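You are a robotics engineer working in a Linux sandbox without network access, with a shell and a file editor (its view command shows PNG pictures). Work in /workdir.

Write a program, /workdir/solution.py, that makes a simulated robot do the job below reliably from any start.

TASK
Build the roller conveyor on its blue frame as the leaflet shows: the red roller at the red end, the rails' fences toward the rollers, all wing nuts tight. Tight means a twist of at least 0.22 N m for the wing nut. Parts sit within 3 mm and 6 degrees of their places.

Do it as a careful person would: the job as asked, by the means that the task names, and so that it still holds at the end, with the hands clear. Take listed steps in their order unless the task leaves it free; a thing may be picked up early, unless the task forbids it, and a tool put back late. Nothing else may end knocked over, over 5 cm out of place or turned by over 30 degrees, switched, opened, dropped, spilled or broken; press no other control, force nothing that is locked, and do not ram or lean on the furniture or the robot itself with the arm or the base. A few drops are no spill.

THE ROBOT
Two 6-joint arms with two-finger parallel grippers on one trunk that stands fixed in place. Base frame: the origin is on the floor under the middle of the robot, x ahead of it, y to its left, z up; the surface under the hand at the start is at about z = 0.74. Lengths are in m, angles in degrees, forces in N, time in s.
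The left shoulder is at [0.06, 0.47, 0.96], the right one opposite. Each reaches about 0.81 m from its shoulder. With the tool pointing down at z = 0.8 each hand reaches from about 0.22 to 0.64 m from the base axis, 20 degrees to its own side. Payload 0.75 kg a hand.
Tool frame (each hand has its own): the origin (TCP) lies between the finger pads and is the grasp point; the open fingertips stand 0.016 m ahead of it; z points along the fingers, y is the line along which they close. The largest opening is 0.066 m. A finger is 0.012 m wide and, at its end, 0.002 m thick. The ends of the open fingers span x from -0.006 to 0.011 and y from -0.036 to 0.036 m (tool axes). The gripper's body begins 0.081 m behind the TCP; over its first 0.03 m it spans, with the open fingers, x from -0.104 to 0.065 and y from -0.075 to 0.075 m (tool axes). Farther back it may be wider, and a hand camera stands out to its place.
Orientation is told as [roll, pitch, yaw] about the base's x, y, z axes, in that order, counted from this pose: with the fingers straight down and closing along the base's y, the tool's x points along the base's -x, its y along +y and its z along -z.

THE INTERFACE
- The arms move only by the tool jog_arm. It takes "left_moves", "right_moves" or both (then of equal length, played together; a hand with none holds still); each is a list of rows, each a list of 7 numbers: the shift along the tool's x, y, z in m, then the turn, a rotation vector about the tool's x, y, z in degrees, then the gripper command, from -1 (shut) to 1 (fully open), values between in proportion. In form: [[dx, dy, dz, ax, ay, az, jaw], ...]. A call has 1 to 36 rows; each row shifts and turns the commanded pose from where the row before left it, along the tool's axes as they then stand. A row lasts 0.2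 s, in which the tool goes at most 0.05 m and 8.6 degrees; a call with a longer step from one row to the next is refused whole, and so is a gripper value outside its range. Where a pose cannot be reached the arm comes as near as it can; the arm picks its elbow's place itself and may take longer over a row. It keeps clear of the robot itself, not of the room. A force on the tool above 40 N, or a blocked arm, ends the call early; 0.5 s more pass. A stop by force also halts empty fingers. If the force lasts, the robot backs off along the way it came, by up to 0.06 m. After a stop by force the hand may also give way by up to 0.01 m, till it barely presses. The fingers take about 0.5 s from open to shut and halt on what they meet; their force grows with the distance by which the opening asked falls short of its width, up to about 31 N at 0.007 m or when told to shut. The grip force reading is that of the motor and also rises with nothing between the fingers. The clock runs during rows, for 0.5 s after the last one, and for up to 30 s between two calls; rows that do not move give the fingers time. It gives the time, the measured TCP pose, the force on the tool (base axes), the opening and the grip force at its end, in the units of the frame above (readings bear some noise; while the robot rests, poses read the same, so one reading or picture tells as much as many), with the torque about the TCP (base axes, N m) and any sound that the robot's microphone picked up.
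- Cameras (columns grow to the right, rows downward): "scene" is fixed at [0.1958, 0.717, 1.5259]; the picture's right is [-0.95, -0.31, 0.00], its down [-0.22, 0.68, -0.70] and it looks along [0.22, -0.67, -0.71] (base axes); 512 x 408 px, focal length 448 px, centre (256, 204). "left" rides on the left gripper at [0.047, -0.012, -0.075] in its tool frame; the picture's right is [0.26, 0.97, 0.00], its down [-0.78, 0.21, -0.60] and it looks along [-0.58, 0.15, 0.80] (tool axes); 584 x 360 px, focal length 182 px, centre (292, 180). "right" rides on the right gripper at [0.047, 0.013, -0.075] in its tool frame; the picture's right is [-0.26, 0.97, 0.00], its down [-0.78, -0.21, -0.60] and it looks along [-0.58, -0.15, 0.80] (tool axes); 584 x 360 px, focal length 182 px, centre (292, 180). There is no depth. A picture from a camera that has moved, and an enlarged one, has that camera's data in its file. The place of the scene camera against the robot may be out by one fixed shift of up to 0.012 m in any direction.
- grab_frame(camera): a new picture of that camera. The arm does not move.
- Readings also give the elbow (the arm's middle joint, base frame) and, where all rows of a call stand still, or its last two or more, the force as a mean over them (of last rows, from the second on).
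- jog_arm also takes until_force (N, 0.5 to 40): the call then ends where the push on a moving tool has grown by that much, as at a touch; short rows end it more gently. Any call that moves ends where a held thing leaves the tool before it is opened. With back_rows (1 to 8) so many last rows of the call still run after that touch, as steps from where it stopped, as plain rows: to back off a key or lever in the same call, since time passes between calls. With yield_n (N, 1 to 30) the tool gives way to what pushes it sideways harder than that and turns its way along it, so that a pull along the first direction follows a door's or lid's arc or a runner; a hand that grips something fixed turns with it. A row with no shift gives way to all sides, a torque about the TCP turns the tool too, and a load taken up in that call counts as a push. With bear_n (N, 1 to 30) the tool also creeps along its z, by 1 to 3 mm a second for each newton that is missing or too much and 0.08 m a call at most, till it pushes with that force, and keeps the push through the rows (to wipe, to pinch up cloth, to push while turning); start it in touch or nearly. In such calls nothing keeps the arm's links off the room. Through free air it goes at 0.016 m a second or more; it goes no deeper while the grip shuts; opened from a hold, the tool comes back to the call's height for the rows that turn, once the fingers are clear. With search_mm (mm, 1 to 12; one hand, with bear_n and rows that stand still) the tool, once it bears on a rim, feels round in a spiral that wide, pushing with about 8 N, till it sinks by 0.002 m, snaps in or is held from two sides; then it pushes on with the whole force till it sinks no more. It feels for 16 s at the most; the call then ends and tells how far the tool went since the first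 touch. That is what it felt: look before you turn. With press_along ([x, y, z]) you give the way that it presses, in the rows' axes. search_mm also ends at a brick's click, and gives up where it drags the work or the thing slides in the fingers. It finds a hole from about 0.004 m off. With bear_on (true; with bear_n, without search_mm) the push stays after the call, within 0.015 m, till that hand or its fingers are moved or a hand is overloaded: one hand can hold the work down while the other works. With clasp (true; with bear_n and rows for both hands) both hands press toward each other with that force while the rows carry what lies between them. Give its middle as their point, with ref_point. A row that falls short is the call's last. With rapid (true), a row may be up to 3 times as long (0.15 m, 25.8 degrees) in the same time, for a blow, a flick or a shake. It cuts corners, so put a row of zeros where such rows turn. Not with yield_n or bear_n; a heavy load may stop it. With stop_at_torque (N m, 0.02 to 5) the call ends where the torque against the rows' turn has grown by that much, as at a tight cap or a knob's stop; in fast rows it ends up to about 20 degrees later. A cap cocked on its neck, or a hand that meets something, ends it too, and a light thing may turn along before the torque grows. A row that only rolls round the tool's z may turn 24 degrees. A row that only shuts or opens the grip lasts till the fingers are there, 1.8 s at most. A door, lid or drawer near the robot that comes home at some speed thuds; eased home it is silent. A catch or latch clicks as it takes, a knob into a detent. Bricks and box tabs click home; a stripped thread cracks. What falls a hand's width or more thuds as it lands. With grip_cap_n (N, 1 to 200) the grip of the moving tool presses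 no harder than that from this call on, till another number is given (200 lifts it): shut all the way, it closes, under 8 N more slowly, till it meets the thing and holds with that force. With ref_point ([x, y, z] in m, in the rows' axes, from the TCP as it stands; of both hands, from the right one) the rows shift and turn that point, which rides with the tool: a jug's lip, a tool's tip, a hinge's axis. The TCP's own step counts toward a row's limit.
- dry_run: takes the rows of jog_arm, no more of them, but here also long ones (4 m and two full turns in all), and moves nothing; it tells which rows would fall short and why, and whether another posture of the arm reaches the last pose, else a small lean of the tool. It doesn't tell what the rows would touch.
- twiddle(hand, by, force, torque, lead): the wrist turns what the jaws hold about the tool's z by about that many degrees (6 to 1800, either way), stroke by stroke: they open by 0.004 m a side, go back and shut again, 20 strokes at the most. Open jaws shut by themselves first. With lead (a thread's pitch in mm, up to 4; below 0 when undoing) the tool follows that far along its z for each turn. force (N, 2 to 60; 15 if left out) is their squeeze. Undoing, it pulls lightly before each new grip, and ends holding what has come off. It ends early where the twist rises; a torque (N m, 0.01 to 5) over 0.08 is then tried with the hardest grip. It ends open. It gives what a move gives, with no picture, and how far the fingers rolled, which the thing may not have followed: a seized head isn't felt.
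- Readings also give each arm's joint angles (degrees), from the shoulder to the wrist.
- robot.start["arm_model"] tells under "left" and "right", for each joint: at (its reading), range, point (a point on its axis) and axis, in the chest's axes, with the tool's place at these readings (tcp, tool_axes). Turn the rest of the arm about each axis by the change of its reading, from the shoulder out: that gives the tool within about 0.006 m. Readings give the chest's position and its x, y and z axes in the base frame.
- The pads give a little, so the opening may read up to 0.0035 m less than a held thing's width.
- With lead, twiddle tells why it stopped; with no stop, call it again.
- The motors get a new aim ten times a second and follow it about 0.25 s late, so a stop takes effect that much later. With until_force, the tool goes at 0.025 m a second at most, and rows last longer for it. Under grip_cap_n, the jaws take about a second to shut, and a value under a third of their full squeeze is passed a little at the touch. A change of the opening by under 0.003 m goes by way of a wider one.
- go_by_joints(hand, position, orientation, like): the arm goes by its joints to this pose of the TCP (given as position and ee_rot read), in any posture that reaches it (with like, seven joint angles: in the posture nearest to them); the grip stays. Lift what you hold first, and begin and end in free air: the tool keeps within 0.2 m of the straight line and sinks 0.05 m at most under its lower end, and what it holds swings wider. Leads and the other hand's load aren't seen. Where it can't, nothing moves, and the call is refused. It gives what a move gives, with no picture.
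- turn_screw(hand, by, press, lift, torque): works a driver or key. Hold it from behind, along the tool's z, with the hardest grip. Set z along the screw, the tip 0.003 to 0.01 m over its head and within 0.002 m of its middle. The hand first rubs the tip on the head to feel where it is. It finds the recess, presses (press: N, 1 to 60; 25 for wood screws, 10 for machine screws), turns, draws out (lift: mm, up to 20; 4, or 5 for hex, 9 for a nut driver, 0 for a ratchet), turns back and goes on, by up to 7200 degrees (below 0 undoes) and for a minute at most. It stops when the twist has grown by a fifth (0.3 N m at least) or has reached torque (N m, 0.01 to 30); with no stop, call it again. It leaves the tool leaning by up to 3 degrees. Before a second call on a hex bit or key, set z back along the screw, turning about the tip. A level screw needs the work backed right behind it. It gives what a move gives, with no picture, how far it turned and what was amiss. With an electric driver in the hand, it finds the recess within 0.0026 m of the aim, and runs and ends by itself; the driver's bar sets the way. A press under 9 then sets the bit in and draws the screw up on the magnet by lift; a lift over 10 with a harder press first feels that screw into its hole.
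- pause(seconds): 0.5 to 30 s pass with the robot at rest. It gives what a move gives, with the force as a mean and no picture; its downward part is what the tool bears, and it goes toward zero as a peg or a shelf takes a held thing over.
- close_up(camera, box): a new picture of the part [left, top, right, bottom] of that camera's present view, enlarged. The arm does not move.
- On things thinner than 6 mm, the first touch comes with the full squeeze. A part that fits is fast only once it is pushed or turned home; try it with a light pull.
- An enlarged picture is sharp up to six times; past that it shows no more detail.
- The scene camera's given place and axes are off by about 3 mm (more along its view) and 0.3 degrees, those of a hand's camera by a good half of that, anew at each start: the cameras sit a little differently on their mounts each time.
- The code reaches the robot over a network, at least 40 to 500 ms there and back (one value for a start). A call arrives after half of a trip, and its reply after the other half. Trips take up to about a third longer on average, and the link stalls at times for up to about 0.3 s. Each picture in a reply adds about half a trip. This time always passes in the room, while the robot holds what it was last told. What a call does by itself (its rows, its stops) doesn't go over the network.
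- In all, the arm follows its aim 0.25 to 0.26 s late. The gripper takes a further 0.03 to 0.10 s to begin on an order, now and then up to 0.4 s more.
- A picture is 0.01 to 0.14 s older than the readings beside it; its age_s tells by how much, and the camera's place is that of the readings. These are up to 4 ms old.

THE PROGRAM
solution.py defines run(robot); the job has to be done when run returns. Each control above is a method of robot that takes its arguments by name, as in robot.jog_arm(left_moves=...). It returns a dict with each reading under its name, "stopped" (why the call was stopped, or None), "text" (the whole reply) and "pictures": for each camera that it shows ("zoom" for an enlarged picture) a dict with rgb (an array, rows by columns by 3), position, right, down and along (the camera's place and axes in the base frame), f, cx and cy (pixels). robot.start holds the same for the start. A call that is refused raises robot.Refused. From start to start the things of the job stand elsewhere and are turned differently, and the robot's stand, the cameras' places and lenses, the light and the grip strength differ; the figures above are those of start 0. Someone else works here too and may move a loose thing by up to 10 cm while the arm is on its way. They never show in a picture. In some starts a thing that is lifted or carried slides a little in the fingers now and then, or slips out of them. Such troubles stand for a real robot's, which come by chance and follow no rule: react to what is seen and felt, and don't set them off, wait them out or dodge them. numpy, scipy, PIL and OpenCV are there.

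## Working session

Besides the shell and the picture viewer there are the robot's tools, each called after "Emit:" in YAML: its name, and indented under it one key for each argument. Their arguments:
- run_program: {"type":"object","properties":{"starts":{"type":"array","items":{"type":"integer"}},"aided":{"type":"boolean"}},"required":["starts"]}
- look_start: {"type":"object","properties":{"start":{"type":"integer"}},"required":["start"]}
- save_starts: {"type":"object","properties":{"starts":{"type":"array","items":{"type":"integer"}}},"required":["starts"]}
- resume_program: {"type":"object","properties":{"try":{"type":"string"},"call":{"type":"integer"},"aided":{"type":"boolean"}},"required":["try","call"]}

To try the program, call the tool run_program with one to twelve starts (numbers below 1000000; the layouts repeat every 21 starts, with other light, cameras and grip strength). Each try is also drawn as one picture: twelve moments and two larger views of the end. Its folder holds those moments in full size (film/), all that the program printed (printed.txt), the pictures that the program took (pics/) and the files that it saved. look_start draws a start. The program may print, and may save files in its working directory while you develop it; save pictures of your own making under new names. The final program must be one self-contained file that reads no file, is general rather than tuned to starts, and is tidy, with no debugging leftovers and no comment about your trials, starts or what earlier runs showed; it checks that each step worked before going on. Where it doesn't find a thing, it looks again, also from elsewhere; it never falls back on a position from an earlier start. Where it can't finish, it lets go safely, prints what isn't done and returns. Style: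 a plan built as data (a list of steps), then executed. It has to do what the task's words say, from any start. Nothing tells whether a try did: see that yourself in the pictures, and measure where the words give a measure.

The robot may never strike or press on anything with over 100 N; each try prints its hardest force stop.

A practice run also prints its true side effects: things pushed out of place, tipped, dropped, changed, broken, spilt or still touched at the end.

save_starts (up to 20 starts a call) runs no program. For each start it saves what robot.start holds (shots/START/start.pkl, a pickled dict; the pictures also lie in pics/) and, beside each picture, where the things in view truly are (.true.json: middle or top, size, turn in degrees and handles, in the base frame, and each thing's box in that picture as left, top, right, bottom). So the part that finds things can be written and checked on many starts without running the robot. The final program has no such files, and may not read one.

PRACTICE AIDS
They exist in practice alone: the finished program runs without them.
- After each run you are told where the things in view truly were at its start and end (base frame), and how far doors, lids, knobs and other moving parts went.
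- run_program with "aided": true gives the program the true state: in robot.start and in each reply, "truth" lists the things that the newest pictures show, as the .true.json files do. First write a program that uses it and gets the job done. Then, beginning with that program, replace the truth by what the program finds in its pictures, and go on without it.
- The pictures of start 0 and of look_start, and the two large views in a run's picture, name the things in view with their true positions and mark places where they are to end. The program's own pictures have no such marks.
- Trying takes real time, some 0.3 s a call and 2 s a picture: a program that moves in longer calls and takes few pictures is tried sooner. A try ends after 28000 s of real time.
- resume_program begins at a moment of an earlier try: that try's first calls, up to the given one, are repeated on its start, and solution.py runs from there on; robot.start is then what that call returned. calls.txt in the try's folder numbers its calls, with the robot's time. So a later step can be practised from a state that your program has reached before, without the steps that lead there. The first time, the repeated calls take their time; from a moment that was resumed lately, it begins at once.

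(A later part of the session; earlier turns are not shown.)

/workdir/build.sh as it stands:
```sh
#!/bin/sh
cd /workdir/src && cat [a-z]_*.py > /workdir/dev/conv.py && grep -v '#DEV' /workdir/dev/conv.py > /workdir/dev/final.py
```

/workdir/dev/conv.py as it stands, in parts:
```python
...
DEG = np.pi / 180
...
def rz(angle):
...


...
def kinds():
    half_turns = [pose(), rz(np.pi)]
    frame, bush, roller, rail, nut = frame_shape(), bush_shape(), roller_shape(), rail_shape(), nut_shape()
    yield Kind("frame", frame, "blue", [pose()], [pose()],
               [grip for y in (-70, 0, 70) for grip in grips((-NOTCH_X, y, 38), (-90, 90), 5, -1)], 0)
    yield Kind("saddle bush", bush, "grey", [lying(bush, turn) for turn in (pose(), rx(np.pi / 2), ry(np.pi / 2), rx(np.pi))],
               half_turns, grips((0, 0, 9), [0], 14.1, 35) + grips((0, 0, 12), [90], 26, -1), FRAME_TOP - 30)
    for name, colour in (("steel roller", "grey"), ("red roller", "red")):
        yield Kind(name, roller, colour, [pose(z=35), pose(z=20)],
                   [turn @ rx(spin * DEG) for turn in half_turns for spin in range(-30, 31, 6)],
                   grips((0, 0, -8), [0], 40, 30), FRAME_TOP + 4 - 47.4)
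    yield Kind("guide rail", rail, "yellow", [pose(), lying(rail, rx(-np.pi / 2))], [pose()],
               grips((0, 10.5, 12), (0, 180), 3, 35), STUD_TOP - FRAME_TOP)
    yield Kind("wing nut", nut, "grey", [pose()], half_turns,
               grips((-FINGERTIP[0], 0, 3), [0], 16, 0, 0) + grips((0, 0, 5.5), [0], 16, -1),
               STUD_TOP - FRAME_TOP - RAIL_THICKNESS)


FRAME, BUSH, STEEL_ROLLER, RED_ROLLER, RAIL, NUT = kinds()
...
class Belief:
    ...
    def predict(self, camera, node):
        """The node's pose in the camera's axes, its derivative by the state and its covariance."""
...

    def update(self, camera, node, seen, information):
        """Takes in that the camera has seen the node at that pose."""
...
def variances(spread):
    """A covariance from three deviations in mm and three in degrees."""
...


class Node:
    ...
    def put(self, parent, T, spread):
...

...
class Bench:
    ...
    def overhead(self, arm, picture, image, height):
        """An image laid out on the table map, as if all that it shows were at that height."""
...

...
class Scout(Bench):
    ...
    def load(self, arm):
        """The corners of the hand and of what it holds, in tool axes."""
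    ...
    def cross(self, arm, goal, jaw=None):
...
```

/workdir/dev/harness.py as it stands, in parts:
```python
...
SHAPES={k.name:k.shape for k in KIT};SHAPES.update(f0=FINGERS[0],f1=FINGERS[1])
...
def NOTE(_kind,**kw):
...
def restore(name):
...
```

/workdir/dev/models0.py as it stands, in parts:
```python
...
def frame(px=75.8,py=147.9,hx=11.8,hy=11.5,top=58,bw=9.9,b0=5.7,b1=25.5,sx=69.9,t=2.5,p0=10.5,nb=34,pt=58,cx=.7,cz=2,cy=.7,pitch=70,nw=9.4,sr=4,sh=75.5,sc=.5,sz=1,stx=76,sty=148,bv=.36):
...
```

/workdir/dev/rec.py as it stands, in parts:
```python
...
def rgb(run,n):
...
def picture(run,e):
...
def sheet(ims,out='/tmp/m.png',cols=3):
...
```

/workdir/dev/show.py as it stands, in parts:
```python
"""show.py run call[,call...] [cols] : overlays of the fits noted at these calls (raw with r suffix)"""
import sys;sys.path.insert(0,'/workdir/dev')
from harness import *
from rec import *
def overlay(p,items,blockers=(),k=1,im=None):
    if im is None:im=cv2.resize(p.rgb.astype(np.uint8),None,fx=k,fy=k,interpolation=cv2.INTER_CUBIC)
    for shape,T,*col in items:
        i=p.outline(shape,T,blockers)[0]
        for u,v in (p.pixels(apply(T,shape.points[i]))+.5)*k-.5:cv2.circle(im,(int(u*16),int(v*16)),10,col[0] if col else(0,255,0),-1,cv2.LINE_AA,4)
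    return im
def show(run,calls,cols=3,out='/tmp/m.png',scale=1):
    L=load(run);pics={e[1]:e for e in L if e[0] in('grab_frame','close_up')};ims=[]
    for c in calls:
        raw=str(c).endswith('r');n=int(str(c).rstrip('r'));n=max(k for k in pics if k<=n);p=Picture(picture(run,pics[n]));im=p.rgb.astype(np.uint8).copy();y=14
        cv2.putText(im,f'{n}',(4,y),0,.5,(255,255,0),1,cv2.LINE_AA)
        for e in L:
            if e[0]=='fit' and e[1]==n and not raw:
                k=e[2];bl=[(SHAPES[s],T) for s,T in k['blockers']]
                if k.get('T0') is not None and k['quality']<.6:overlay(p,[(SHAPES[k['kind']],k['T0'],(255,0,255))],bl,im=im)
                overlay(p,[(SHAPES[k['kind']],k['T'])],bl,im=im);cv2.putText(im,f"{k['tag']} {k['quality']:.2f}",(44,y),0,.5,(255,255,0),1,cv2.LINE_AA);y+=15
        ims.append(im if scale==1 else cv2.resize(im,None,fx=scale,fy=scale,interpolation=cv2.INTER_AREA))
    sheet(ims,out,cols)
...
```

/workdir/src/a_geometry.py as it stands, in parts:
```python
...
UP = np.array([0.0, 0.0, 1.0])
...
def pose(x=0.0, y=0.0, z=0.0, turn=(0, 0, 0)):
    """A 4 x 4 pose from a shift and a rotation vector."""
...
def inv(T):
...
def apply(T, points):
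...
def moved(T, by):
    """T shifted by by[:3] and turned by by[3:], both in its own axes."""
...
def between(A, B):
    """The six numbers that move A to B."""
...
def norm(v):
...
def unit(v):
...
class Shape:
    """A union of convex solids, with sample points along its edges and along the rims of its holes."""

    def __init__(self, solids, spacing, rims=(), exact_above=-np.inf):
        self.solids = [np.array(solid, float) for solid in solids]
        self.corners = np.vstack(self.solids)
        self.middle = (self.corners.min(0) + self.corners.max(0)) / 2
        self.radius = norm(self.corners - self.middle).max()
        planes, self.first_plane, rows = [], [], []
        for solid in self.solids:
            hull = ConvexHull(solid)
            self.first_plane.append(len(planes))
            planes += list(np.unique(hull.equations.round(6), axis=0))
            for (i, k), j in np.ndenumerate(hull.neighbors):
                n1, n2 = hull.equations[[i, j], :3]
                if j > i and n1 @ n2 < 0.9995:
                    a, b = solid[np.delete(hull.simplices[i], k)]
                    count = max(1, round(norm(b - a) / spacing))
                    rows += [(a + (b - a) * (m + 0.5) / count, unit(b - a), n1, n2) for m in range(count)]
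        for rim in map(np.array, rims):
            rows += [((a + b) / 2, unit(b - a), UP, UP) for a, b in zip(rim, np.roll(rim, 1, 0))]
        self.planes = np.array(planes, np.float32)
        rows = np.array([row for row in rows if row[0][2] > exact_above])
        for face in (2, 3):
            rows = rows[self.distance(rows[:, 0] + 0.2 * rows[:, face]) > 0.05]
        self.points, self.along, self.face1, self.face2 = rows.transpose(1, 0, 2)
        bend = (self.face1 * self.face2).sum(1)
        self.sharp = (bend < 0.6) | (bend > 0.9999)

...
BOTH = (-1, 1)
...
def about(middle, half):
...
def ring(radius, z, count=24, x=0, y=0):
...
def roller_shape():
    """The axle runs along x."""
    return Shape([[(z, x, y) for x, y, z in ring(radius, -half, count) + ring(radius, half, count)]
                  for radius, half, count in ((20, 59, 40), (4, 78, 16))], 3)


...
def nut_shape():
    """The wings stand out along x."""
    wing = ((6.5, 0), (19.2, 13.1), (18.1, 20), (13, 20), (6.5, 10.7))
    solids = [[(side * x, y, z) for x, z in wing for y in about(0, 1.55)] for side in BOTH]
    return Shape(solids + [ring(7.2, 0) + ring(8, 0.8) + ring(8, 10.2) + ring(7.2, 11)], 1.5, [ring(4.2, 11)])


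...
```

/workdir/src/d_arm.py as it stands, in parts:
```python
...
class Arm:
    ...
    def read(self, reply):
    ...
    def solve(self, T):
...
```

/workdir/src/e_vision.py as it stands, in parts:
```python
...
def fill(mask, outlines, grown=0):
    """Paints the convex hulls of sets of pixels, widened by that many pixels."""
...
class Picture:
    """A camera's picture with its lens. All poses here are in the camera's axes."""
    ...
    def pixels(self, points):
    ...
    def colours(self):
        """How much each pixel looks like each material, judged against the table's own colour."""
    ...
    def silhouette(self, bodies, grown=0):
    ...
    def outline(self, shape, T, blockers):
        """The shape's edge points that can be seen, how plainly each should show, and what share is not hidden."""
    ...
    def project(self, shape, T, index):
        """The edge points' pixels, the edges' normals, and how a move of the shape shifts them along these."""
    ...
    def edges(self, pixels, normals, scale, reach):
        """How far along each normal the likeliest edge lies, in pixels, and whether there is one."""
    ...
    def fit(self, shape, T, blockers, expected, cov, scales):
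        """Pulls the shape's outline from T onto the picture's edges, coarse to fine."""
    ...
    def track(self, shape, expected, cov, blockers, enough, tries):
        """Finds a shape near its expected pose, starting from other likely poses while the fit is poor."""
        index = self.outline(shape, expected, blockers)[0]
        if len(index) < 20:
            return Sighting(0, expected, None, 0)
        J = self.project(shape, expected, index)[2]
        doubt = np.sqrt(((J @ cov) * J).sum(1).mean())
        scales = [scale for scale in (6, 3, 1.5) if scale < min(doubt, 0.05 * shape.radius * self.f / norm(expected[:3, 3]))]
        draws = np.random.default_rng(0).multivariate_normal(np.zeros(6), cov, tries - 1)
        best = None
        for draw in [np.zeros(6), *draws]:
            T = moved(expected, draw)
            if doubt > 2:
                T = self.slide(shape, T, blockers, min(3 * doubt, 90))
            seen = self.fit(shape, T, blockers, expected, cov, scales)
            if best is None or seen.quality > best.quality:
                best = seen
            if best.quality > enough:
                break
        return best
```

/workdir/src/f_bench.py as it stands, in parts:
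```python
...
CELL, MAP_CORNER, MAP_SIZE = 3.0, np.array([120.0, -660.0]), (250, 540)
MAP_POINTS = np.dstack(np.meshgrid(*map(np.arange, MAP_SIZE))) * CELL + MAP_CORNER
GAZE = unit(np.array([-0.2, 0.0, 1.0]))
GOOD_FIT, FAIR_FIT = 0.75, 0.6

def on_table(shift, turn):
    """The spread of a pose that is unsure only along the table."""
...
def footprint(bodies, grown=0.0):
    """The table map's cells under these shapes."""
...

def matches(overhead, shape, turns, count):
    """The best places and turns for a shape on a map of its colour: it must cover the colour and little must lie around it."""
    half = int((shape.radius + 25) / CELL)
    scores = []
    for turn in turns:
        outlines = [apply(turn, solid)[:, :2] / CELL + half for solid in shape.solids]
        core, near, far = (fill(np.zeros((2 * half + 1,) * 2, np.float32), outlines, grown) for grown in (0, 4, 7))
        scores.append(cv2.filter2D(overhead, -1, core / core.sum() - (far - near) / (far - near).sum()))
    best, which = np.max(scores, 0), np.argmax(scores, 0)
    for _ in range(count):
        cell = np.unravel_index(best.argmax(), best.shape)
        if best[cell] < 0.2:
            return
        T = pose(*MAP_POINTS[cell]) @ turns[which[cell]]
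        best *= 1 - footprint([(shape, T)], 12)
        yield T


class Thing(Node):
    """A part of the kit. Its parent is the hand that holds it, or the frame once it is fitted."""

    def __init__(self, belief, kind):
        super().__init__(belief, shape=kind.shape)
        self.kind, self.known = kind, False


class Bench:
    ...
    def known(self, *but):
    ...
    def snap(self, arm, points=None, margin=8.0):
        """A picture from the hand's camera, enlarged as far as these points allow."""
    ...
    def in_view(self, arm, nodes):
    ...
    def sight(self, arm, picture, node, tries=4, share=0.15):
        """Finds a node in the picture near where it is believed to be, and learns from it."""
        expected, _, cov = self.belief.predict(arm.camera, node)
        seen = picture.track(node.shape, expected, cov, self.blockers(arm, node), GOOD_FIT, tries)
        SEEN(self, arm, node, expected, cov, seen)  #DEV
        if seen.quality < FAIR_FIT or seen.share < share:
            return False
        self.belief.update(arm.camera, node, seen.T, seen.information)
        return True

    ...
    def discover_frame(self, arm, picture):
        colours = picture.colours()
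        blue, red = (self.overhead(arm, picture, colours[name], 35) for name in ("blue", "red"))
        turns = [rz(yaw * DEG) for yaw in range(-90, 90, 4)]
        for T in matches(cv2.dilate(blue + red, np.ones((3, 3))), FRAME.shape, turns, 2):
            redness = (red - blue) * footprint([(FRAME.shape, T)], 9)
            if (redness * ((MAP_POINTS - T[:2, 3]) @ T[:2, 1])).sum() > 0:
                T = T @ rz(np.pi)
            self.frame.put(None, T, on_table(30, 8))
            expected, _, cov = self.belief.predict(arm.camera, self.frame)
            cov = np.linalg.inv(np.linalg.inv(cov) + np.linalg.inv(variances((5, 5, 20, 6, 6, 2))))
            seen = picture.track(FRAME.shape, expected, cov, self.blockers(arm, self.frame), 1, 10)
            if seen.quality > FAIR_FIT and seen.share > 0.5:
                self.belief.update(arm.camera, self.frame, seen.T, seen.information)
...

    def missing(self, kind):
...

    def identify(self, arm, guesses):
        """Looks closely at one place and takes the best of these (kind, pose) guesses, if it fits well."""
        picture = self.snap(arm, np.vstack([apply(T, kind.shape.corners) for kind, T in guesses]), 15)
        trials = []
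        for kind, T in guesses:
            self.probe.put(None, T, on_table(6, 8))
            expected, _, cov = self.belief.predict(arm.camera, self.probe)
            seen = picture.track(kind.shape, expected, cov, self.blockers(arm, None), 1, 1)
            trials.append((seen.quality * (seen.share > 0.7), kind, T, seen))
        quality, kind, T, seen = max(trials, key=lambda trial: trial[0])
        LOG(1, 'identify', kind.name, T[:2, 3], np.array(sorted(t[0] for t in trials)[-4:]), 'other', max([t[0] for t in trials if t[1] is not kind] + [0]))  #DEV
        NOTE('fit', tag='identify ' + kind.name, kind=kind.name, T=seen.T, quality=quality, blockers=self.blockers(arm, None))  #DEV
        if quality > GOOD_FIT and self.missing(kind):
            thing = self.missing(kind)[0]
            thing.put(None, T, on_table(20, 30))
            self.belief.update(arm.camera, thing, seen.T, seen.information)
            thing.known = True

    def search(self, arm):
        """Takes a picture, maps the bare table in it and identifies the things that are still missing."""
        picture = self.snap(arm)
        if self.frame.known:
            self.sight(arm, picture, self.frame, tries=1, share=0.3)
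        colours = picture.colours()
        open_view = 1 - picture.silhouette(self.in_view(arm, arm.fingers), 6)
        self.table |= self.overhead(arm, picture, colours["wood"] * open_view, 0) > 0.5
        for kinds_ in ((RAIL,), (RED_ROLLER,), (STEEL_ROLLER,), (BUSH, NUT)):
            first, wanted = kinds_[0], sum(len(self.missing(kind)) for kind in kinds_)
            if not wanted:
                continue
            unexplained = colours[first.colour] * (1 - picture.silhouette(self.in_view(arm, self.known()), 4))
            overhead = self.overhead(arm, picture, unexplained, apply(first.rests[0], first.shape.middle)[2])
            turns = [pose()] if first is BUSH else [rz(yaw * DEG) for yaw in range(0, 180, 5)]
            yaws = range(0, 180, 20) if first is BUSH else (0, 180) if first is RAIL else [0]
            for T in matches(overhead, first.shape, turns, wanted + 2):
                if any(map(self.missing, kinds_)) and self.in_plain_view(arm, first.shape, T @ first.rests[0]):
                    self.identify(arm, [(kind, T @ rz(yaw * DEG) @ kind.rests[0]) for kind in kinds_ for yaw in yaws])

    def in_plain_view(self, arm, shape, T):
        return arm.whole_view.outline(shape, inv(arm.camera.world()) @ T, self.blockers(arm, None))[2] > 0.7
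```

View /tmp/m.png

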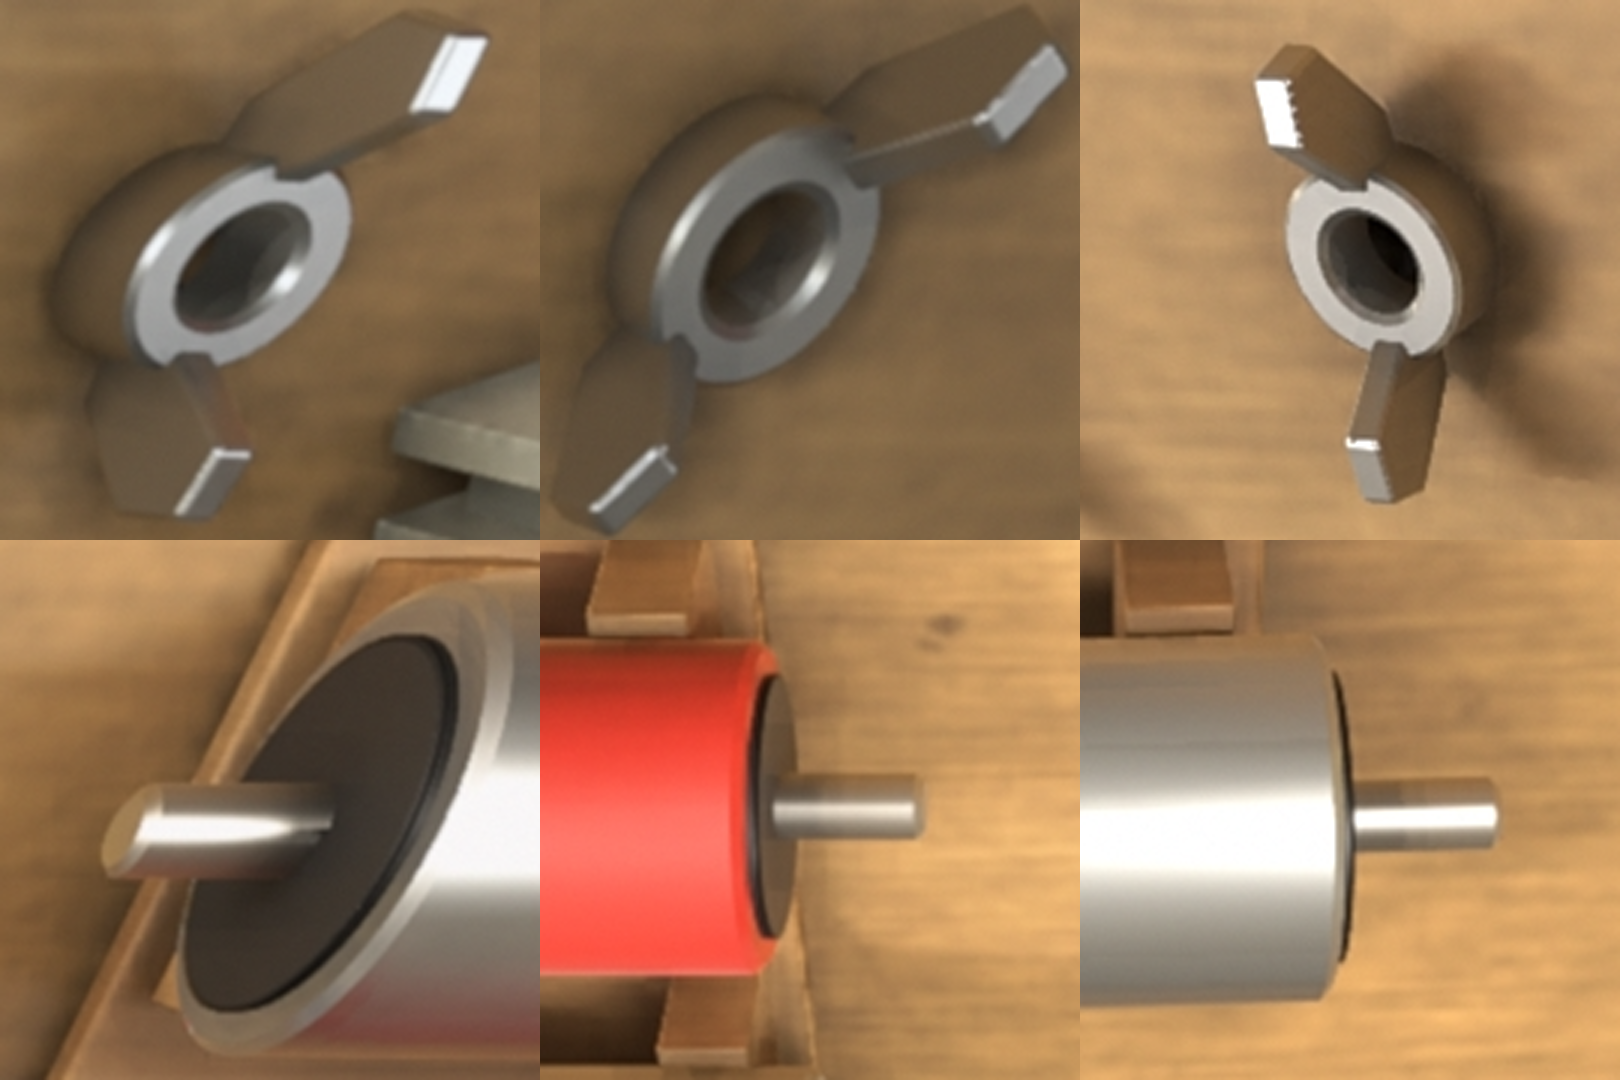

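```bash
cd /workdir && export OMP_NUM_THREADS=1 OPENBLAS_NUM_THREADS=1; python - <<'EOF'
import re
s=open('src/a_geometry.py').read()
s=s.replace("""            rows += [((a + b) / 2, unit(b - a), UP, UP) for a, b in zip(rim, np.roll(rim, 1, 0))]
""","""            face = unit(np.cross(rim[1] - rim[0], rim[2] - rim[1]))
            rows += [((a + b) / 2, unit(b - a), face, face) for a, b in zip(rim, np.roll(rim, 1, 0))]
""").replace("along the rims of its holes","along rims that are drawn on it")
open('src/a_geometry.py','w').write(s)
EOF
./build.sh; cat > dev/refine.py <<'EOF'
import sys;sys.path.insert(0,'/workdir/dev')
from show import *
def views(runs,kinds,minq=0.):
    out=[]
    for run in runs:
        L=load(run);pics={e[1]:e for e in L if e[0] in('grab_frame','close_up')}
        for e in L:
            if e[0]=='fit' and e[2]['kind'] in kinds and e[2]['quality']>minq:
                out.append(dict(p=Picture(picture(run,pics[e[1]])),T=e[2]['T'],bl=[(SHAPES[s],T) for s,T in e[2]['blockers']],run=run,n=e[1],q=e[2]['quality'],held=e[2].get('held')))
    return out
def bundle(make,P,V,spread,free=None,iters=8,reach=3,sd=.5):
    free=free or list(P);prior=np.linalg.inv(variances(spread));T0=[v['T'] for v in V];P0=dict(P)
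    for it in range(iters):
        S=make(**P);D=[]
        for k in free:
            for h in(1e-3,-1e-3):
                S2=make(**{**P,k:P[k]+h})
                if len(S2.points)==len(S.points):
                    from scipy.spatial import cKDTree
                    j=cKDTree(S2.points).query(S.points)[1];d=(S2.points[j]-S.points)/h;d[norm(d)>20]=0;D.append(d);break
            else:D.append(S.points*0)
        D=np.array(D);H=np.eye(len(free))/sd**2;g=np.array([P0[k]-P[k] for k in free])/sd**2;keep=[]
        for v,Tp in zip(V,T0):
            p=v['p'];i=p.outline(S,v['T'],v['bl'])[0];px,nr,J=p.project(S,v['T'],i);o,f=p.edges(px,nr,1,reach)
            w=f/(1+(o/(.5*reach))**2)**2/4;K=np.einsum('nk,pnk->np',J[:,:3],D[:,i])
            A=np.linalg.inv(J.T*w@J+prior);B=J.T*w@K;b=J.T@(w*o)+prior@between(v['T'],Tp)
            H+=K.T*w@K-B.T@A@B;g+=K.T@(w*o)-B.T@A@b;keep.append((A,B,b))
        d=np.linalg.solve(H,g)
        for k,x in zip(free,d):P[k]+=x
        for v,(A,B,b) in zip(V,keep):v['T']=moved(v['T'],A@(b-B@d))
    print({k:round(P[k],2) for k in P});print('sd',np.sqrt(np.diag(np.linalg.inv(H))))
    return make(**P)
def retrack(S,V,spread,tries):
    for v in V:
        s=v['p'].track(S,v['T'],variances(spread),v['bl'],.9,tries);v['T'],v['q2']=s.T,s.quality
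    print(' '.join('%d:%.2f>%.2f'%(v['n'],v['q'],v['q2']) for v in V))
EOF
cat > /tmp/a.py <<'EOF'
import sys;sys.path.insert(0,'/workdir/dev')
from refine import *
def nut(r0,r1,h,rt,rb,t,x0,z0,x1,z1,x2,x3,x4,top):
    wing=((6.5,z0-.01),(x0,z0),(x1,z1),(x2,top),(x3,top),(x4,h-.3))
    solids=[[(side*x,y,z) for x,z in wing for y in about(0,t)] for side in BOTH]
    return Shape(solids+[ring(r0,0.3)+ring(r1,h)],1.5,[ring(rb,h)])
P=dict(r0=8.3,r1=7.5,h=11,rt=7.2,rb=4.5,t=1.55,x0=10,z0=2,x1=19.2,z1=13.1,x2=18.1,x3=13,x4=6.5,top=20)
V=views(['011_start8','011_start19'],['wing nut'],.38);sp=(2,2,.7,.3,.3,5)
retrack(nut(**P),V,sp,5);V=[v for v in V if v['q2']>.52]
S=bundle(nut,P,V,sp,[k for k in P if k not in('top','rt')],sd=1.5);retrack(S,V,sp,1)
ims=[overlay(v['p'],[(S,v['T'])],v['bl'],3) for v in V[:6]]
def cut(im,v,S):
    u,w=np.int32(v['p'].pixels(apply(v['T'],S.middle))*3);return im[max(0,w-270):w+270,max(0,u-270):u+270]
sheet([cut(im,v,S) for im,v in zip(ims,V)])
def roller(R,L,c,rc,Lc,ra,La):
    along=lambda pts:[(z,x,y) for x,y,z in pts]
    return Shape([along(ring(r,-h,n)+ring(r,h,n)) for r,h,n in((R,L,40),(rc,Lc,32),(ra,La,16))],3)
P=dict(R=20,L=57.6,c=1,rc=16,Lc=59.3,ra=4,La=77.5)
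V=views(['011_start8','011_start19'],['steel roller','red roller'],.22);sp=(4,4,.7,.3,.3,5)
retrack(roller(**P),V,sp,8);V=[v for v in V if v['q2']>.5]
S=bundle(roller,P,V,sp,[k for k in P if k not in('c',)],sd=1.5);retrack(S,V,sp,1)
sheet([overlay(v['p'],[(S,v['T'])],v['bl']) for v in V[:12]],'/tmp/m2.png')
EOF
python /tmp/a.py
```

```text
21:0.68>0.65 22:0.60>0.48 23:0.43>0.59 33:0.57>0.56 34:0.55>0.60 35:0.42>0.68 36:0.39>0.67 58:0.43>0.50 66:0.48>0.45 76:0.40>0.36 77:0.49>0.51 98:0.61>0.69 100:0.45>0.65 136:0.51>0.60 148:0.48>0.66 24:0.66>0.77 28:0.40>0.40 56:0.65>0.65 63:0.64>0.68 71:0.54>0.72 92:0.57>0.66 118:0.46>0.63
{'r0': np.float64(8.33), 'r1': np.float64(7.93), 'h': np.float64(10.54), 'rt': 7.2, 'rb': np.float64(5.05), 't': np.float64(1.53), 'x0': np.float64(10.32), 'z0': np.float64(1.88), 'x1': np.float64(19.1), 'z1': np.float64(13.36), 'x2': np.float64(18.04), 'x3': np.float64(12.73), 'x4': np.float64(6.44), 'top': 20}
sd [0.07 0.04 0.09 0.04 0.03 0.22 0.24 0.09 0.2  0.09 0.09 0.12]
21:0.68>0.77 23:0.43>0.70 33:0.57>0.79 34:0.55>0.76 35:0.42>0.76 36:0.39>0.78 98:0.61>0.83 100:0.45>0.79 136:0.51>0.82 148:0.48>0.72 24:0.66>0.82 56:0.65>0.83 63:0.64>0.83 71:0.54>0.76 92:0.57>0.80 118:0.46>0.63
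14:0.28>0.25 49:0.31>0.26 64:0.30>0.28 75:0.30>0.28 94:0.33>0.30 95:0.38>0.41 109:0.77>0.81 110:0.38>0.73 111:0.27>0.33 112:0.79>0.84 120:0.79>0.70 121:0.35>0.34 122:0.40>0.42 129:0.88>0.70 17:0.44>0.37 18:0.29>0.29 34:0.27>0.25 35:0.27>0.23 44:0.29>0.25 48:0.30>0.26 54:0.30>0.26 66:0.36>0.33 68:0.36>0.33 86:0.74>0.79 88:0.31>0.28 89:0.29>0.78 90:0.23>0.44 98:0.30>0.25 99:0.33>0.82 106:0.66>0.73 108:0.25>0.73 113:0.27>0.30 122:0.47>0.51 125:0.80>0.80 126:0.23>0.24 127:0.32>0.77 128:0.33>0.78 137:0.24>0.58 138:0.30>0.31 146:0.35>0.29
{'R': np.float64(19.96), 'L': np.float64(57.93), 'c': 1, 'rc': np.float64(16.36), 'Lc': np.float64(59.55), 'ra': np.float64(4.0), 'La': np.float64(77.11)}
sd [0.02 0.06 0.07 0.07 0.04 0.09]
109:0.77>0.86 110:0.38>0.46 112:0.79>0.86 120:0.79>0.85 129:0.88>0.78 86:0.74>0.85 89:0.29>0.87 99:0.33>0.85 106:0.66>0.70 108:0.25>0.81 122:0.47>0.82 125:0.80>0.82 127:0.32>0.85 128:0.33>0.83 137:0.24>0.67
```

```bash
cd /workdir && python mont.py /tmp/m3.png 1 0.8 0 /tmp/m2.png; export OMP_NUM_THREADS=1 OPENBLAS_NUM_THREADS=1; python dev/show.py 011_start19 118r,130r,132r,142r,124r,87r 3 0.7
```

```text
(no output)
```

View /tmp/m3.png

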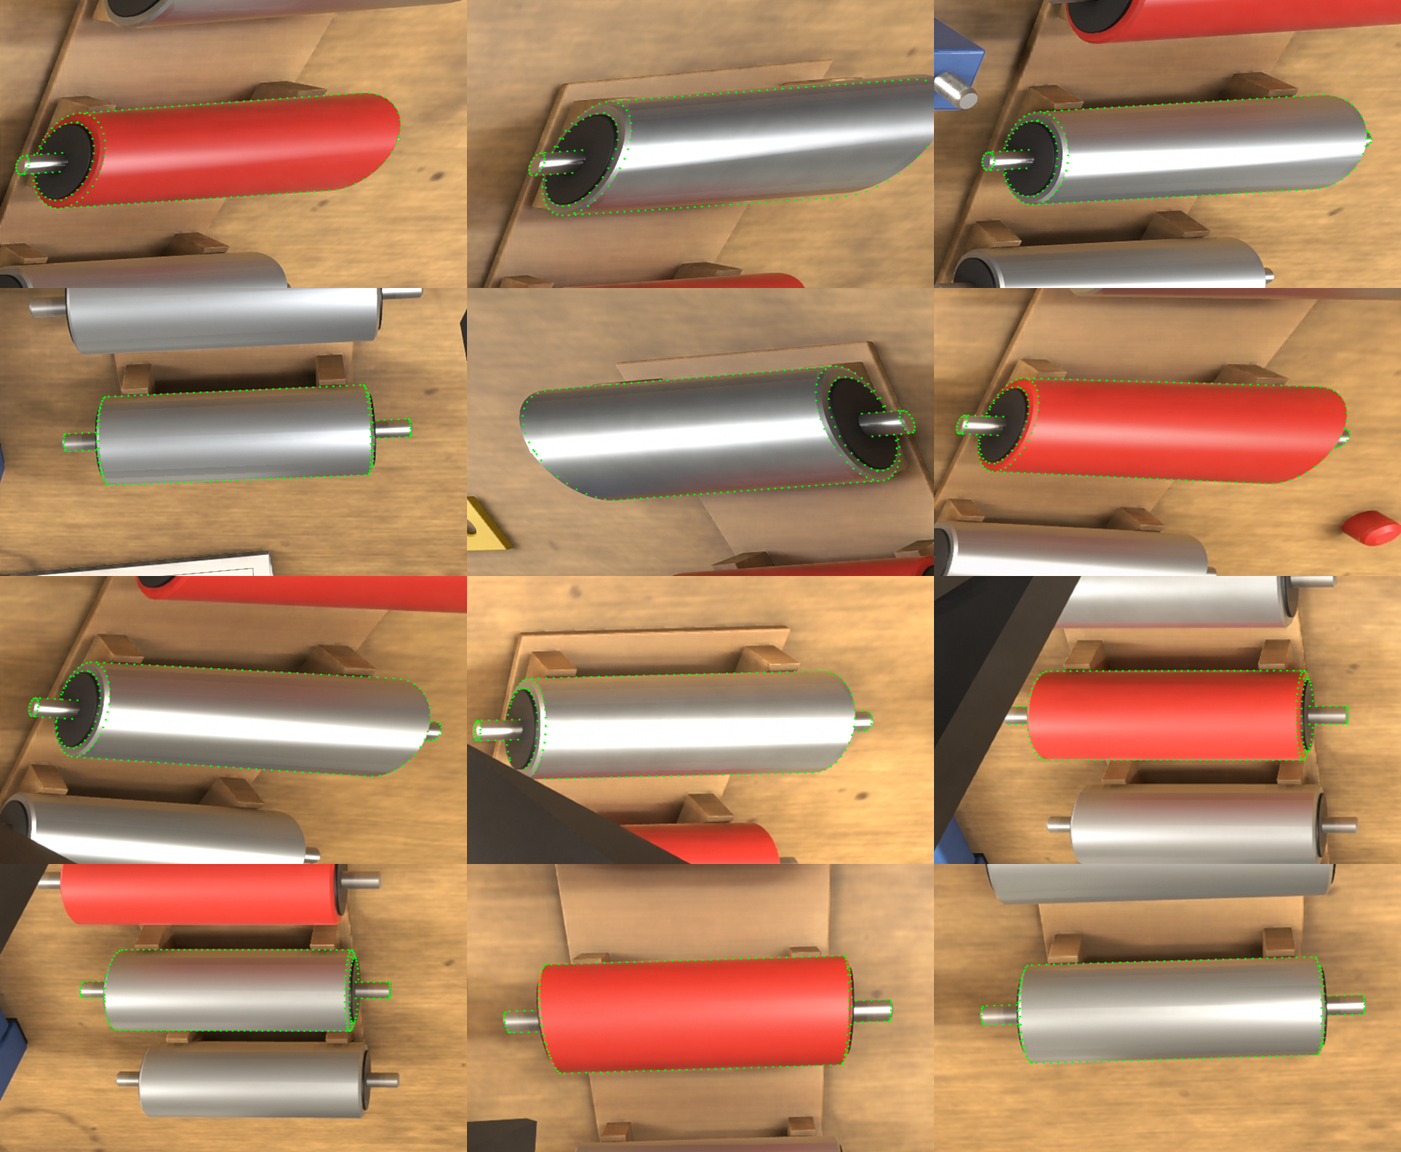

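View /tmp/m.png

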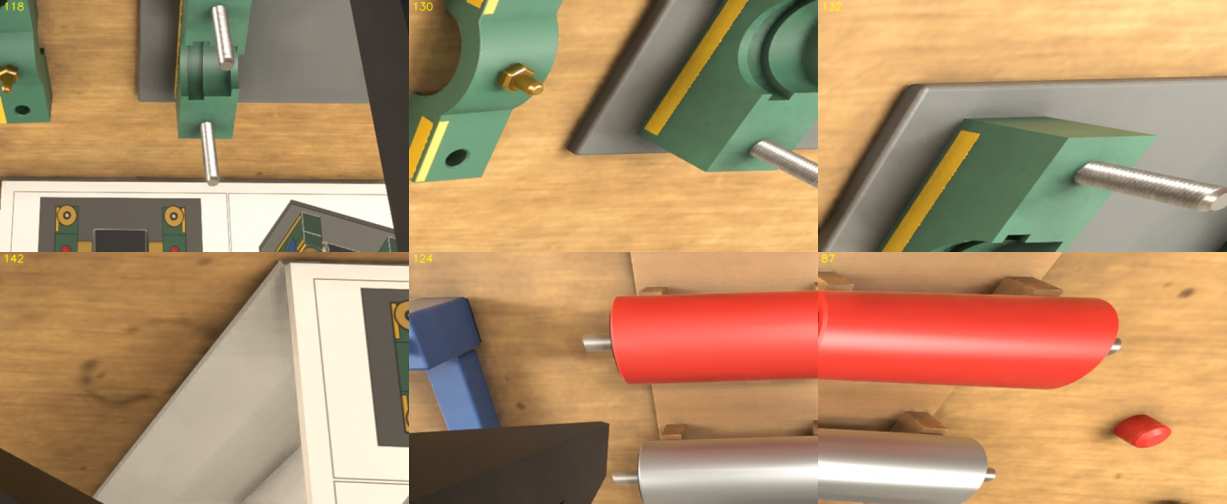

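```bash
cd /workdir && export OMP_NUM_THREADS=1 OPENBLAS_NUM_THREADS=1; python - <<'EOF'
s=open('src/a_geometry.py').read()
s=s.replace("((20, 59, 40), (4, 78, 16))","((20, 57.9, 40), (16.4, 59.6, 32), (4, 77.4, 16))")
s=s.replace("""    wing = ((6.5, 0), (19.2, 13.1), (18.1, 20), (13, 20), (6.5, 10.7))
""","""    wing = ((6.4, 1.9), (10.3, 1.9), (19.2, 13.4), (18, 20), (12.7, 20), (6.4, 10.2))
""").replace("[ring(7.2, 0) + ring(8, 0.8) + ring(8, 10.2) + ring(7.2, 11)], 1.5, [ring(4.2, 11)])","[ring(8.35, 0) + ring(7.9, 10.6)], 1.5, [ring(5, 10.6)])")
open('src/a_geometry.py','w').write(s)
EOF
./build.sh; cat > dev/cands.py <<'EOF'
import sys;sys.path.insert(0,'/workdir/dev')
from show import *
import json,glob
def truth(start):
    D={}
    for f in glob.glob(f'/workdir/shots/{start%21}/pics/*.true.json'):
        d=json.load(open(f))
        for t in (d if isinstance(d,list) else d['things']):D[t['name'],tuple(t['centre'])]=t
    return list(D.values())
def surveyviews(run):
    b=restore(f'/workdir/runs/{run}/state_survey.pkl');L=load(run)
    for e in L:
        if e[0]=='jog_arm':last=e[3]
        if e[0]=='grab_frame':
            arm=[a for a in b.arms if a.name==e[2]['camera']][0];arm.read(last)
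            yield b,arm,Picture(picture(run,e)),e[1]
if __name__=='__main__':
    ims=[]
    for b,arm,p,n in list(surveyviews(sys.argv[1]))[3:10]:
        if n not in map(int,sys.argv[2].split(',')):print(n);continue
        c=p.colours();ov=lambda im,h=10:b.overhead(arm,p,im,h)
        row=[np.dstack([ov(p.rgb[...,k]) for k in range(3)]),np.dstack([ov(c['grey'])*255,ov(c['wood'])*128,ov(c['grey'])*255])]
        ims+=[cv2.resize(np.uint8(r[40:260,20:220]),None,fx=2.5,fy=2.5,interpolation=cv2.INTER_NEAREST) for r in row]
    sheet(ims,cols=4)
    print([(t['name'],t['centre'][:2]) for t in truth(int(sys.argv[1].split('start')[1])) if 'nut' in t['name']])
EOF
python dev/cands.py 011_start19 13,31,53,59
```

```text
42
47
65
[('wing nut', [0.343, -0.347]), ('wing nut', [0.436, -0.143])]
```

View /tmp/m.png

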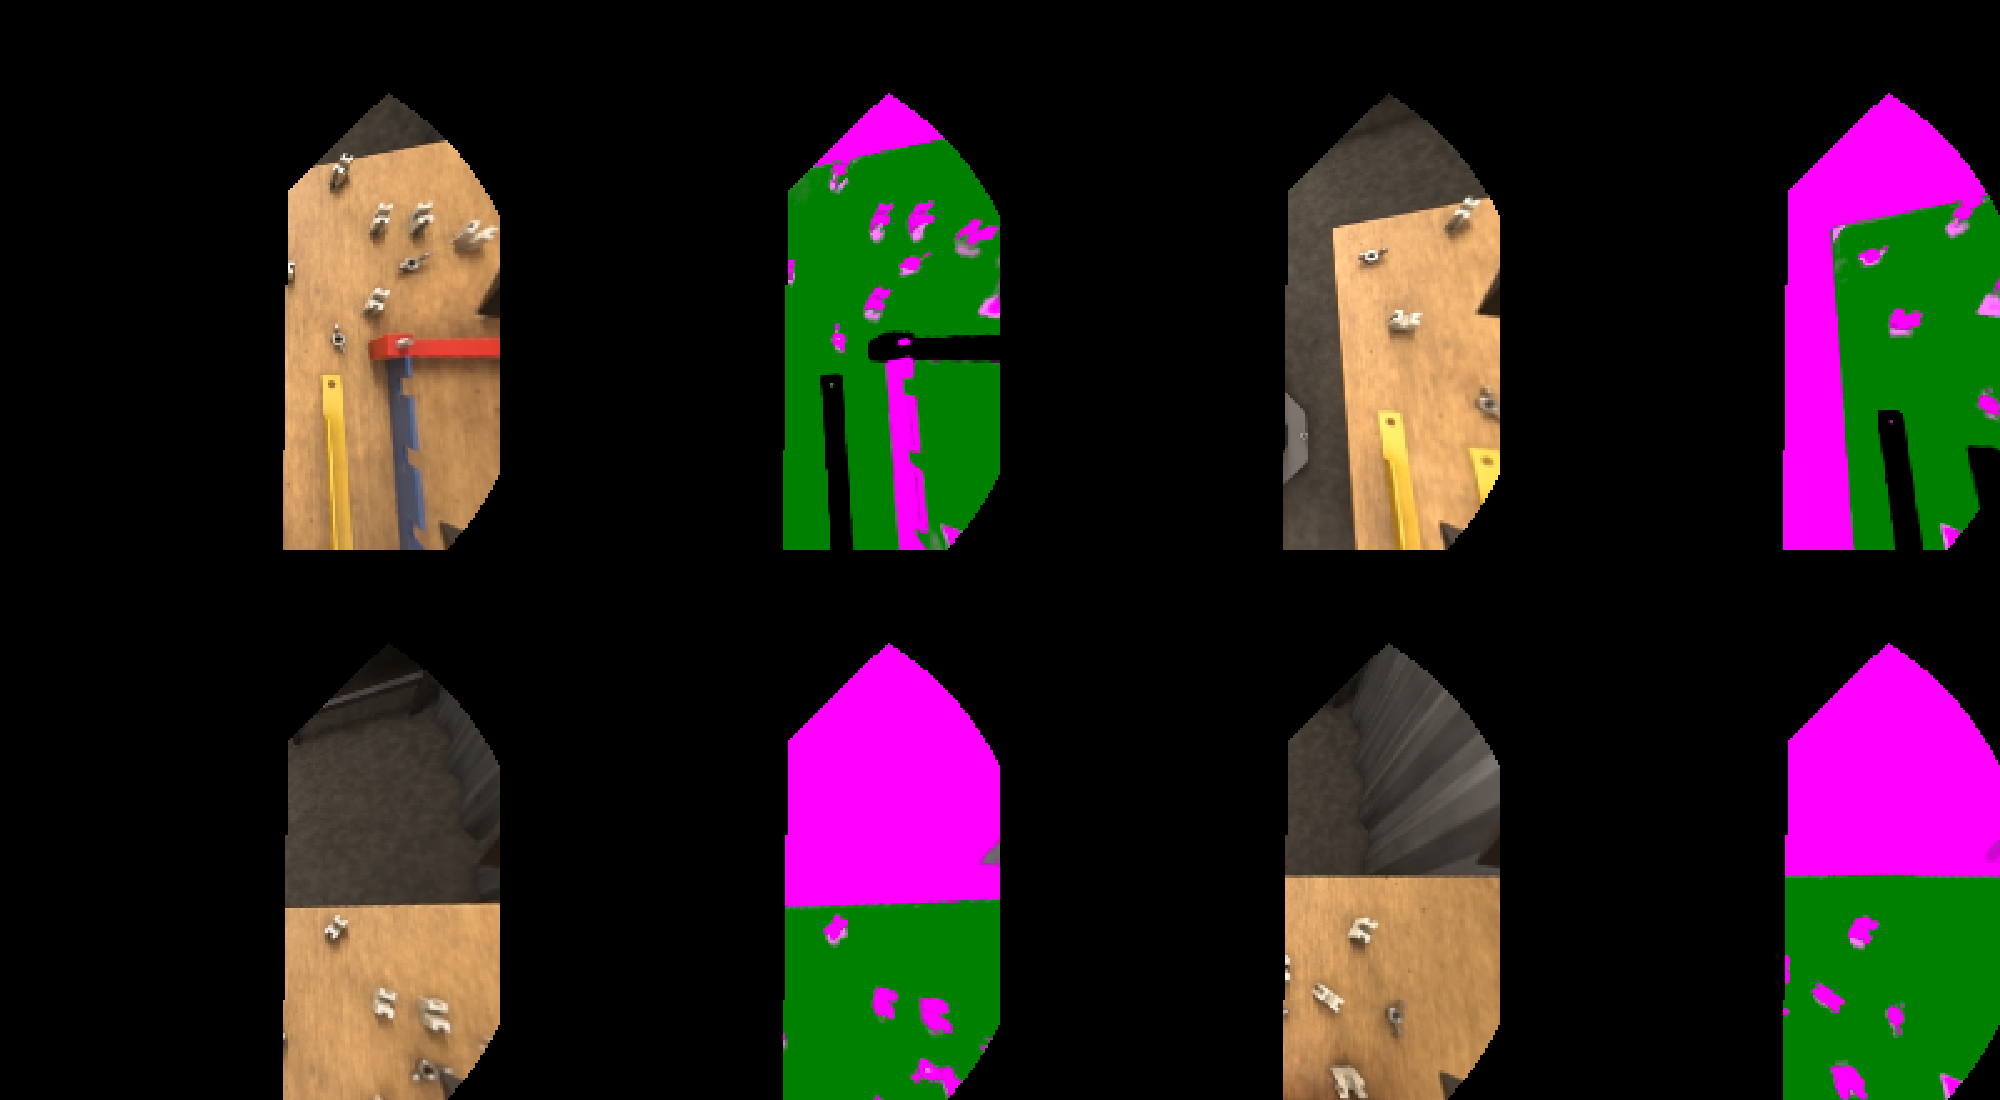

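```bash
cd /workdir && export OMP_NUM_THREADS=1 OPENBLAS_NUM_THREADS=1; python - <<'EOF'
s=open('src/f_bench.py').read()
a=s.index("def matches(");b=s.index("class Thing")
s=s[:a]+'''def matches(colour, wood, shape, turns, count):
    """The best places and turns for a shape on the map: its colour must lie under it and wood around it."""
    half = int((shape.radius + 25) / CELL)
    scores = []
    for turn in turns:
        outlines = [apply(turn, solid)[:, :2] / CELL + half for solid in shape.solids]
        core, near, far = (fill(np.zeros((2 * half + 1,) * 2, np.float32), outlines, grown) for grown in (0, 3, 6))
        scores.append(cv2.filter2D(colour, -1, core / core.sum()) * cv2.filter2D(wood, -1, (far - near) / (far - near).sum()))
    best, which = np.max(scores, 0), np.argmax(scores, 0)
    for _ in range(count):
        cell = np.unravel_index(best.argmax(), best.shape)
        if best[cell] < 0.2:
            return
        T = pose(*MAP_POINTS[cell]) @ turns[which[cell]]
        LOG(2, 'match', T[:2, 3], best[cell])  #DEV
        best *= 1 - footprint([(shape, T)], 12)
        yield T


'''+s[b:]
s=s.replace('''        blue, red = (self.overhead(arm, picture, colours[name], 35) for name in ("blue", "red"))
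''','''        blue, red, wood = (self.overhead(arm, picture, colours[name], 35) for name in ("blue", "red", "wood"))
''').replace("np.ones((3, 3))), FRAME.shape, turns, 2)","np.ones((3, 3))), 0.5 + wood / 2, FRAME.shape, turns, 2)")
a=s.index("    def identify(");b=s.index("    def in_plain_view")
s=s[:a]+'''    def identify(self, arm, guesses):
        """Looks closely at one place and takes the best of these (kind, pose) guesses, if it fits well."""
        picture = self.snap(arm, np.vstack([apply(T, kind.shape.corners) for kind, T in guesses]), 15)
        blockers, trials = self.blockers(arm, None), []
        for kind, T in guesses:
            self.probe.put(None, T, on_table(6, 8))
            expected, _, cov = self.belief.predict(arm.camera, self.probe)
            trials.append((picture.track(kind.shape, expected, cov, blockers, 1, 1), kind, T))
        for seen, kind, T in sorted(trials, key=lambda trial: trial[0].quality)[-3:]:
            trials.append((picture.track(kind.shape, seen.T, variances((2, 2, 1, 1, 1, 3)), blockers, 0.85, 6), kind, T))
        seen, kind, T = max(trials, key=lambda trial: trial[0].quality * (trial[0].share > 0.7))
        LOG(1, 'identify', kind.name, T[:2, 3], np.array(sorted(t[0].quality for t in trials)[-4:]), 'sh', seen.share, 'other', max([t[0].quality for t in trials if t[1] is not kind] + [0]))  #DEV
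        NOTE('fit', tag='identify ' + kind.name, kind=kind.name, T=seen.T, quality=seen.quality, blockers=self.blockers(arm, None))  #DEV
        if seen.quality > GOOD_FIT and seen.share > 0.7 and self.missing(kind):
            thing = self.missing(kind)[0]
            thing.put(None, T, on_table(20, 30))
            self.belief.update(arm.camera, thing, seen.T, seen.information)
            thing.known = True

    def search(self, arm):
        """Takes a picture, maps the bare table in it and identifies the things that are still missing."""
        picture = self.snap(arm)
        if self.frame.known:
            self.sight(arm, picture, self.frame, tries=1, share=0.3)
        colours = picture.colours()
        open_view = 1 - picture.silhouette(self.in_view(arm, arm.fingers), 4)
        self.table |= self.overhead(arm, picture, colours["wood"] * open_view, 0) > 0.5
        for alike in ((RAIL,), (RED_ROLLER,), (STEEL_ROLLER,), (BUSH, NUT)):
            first, wanted = alike[0], sum(len(self.missing(kind)) for kind in alike)
            if not wanted:
                continue
            unexplained = colours[first.colour] * open_view * (1 - picture.silhouette(self.in_view(arm, self.known()), 4))
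            height = apply(first.rests[0], first.shape.middle)[2]
            colour, wood = (self.overhead(arm, picture, image, height) for image in (unexplained, colours["wood"]))
            turns = [pose()] if first is BUSH else [rz(yaw * DEG) for yaw in range(0, 180, 4)]
            yaws = range(0, 180, 15) if first is BUSH else (-3, 0, 3, 177, 180, 183)
            for T in matches(colour, wood, first.shape, turns, wanted + 2):
                if any(map(self.missing, alike)) and self.in_plain_view(arm, first.shape, T @ first.rests[0]):
                    self.identify(arm, [(kind, T @ rz(yaw * DEG) @ kind.rests[0]) for kind in alike for yaw in yaws])

'''+s[b:]
s=s.replace("GOOD_FIT, FAIR_FIT = 0.75, 0.6","GOOD_FIT, FAIR_FIT = 0.68, 0.55").replace("self.blockers(arm, node), GOOD_FIT, tries)","self.blockers(arm, node), 0.78, tries)")
open('src/f_bench.py','w').write(s)
s=open('src/e_vision.py').read()
s=s.replace('''        index = self.outline(shape, expected, blockers)[0]
        if len(index) < 20:''','''        index, _, share = self.outline(shape, expected, blockers)
        if len(index) < 20:''').replace('''            seen = self.fit(shape, T, blockers, expected, cov, scales)
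''','''            seen = self.fit(shape, T, blockers, expected, cov, scales)
            seen = seen._replace(quality=seen.quality * min(1, 1.2 * seen.share / share))
''')
open('src/e_vision.py','w').write(s)
EOF
./build.sh
```

```text
(no output)
```

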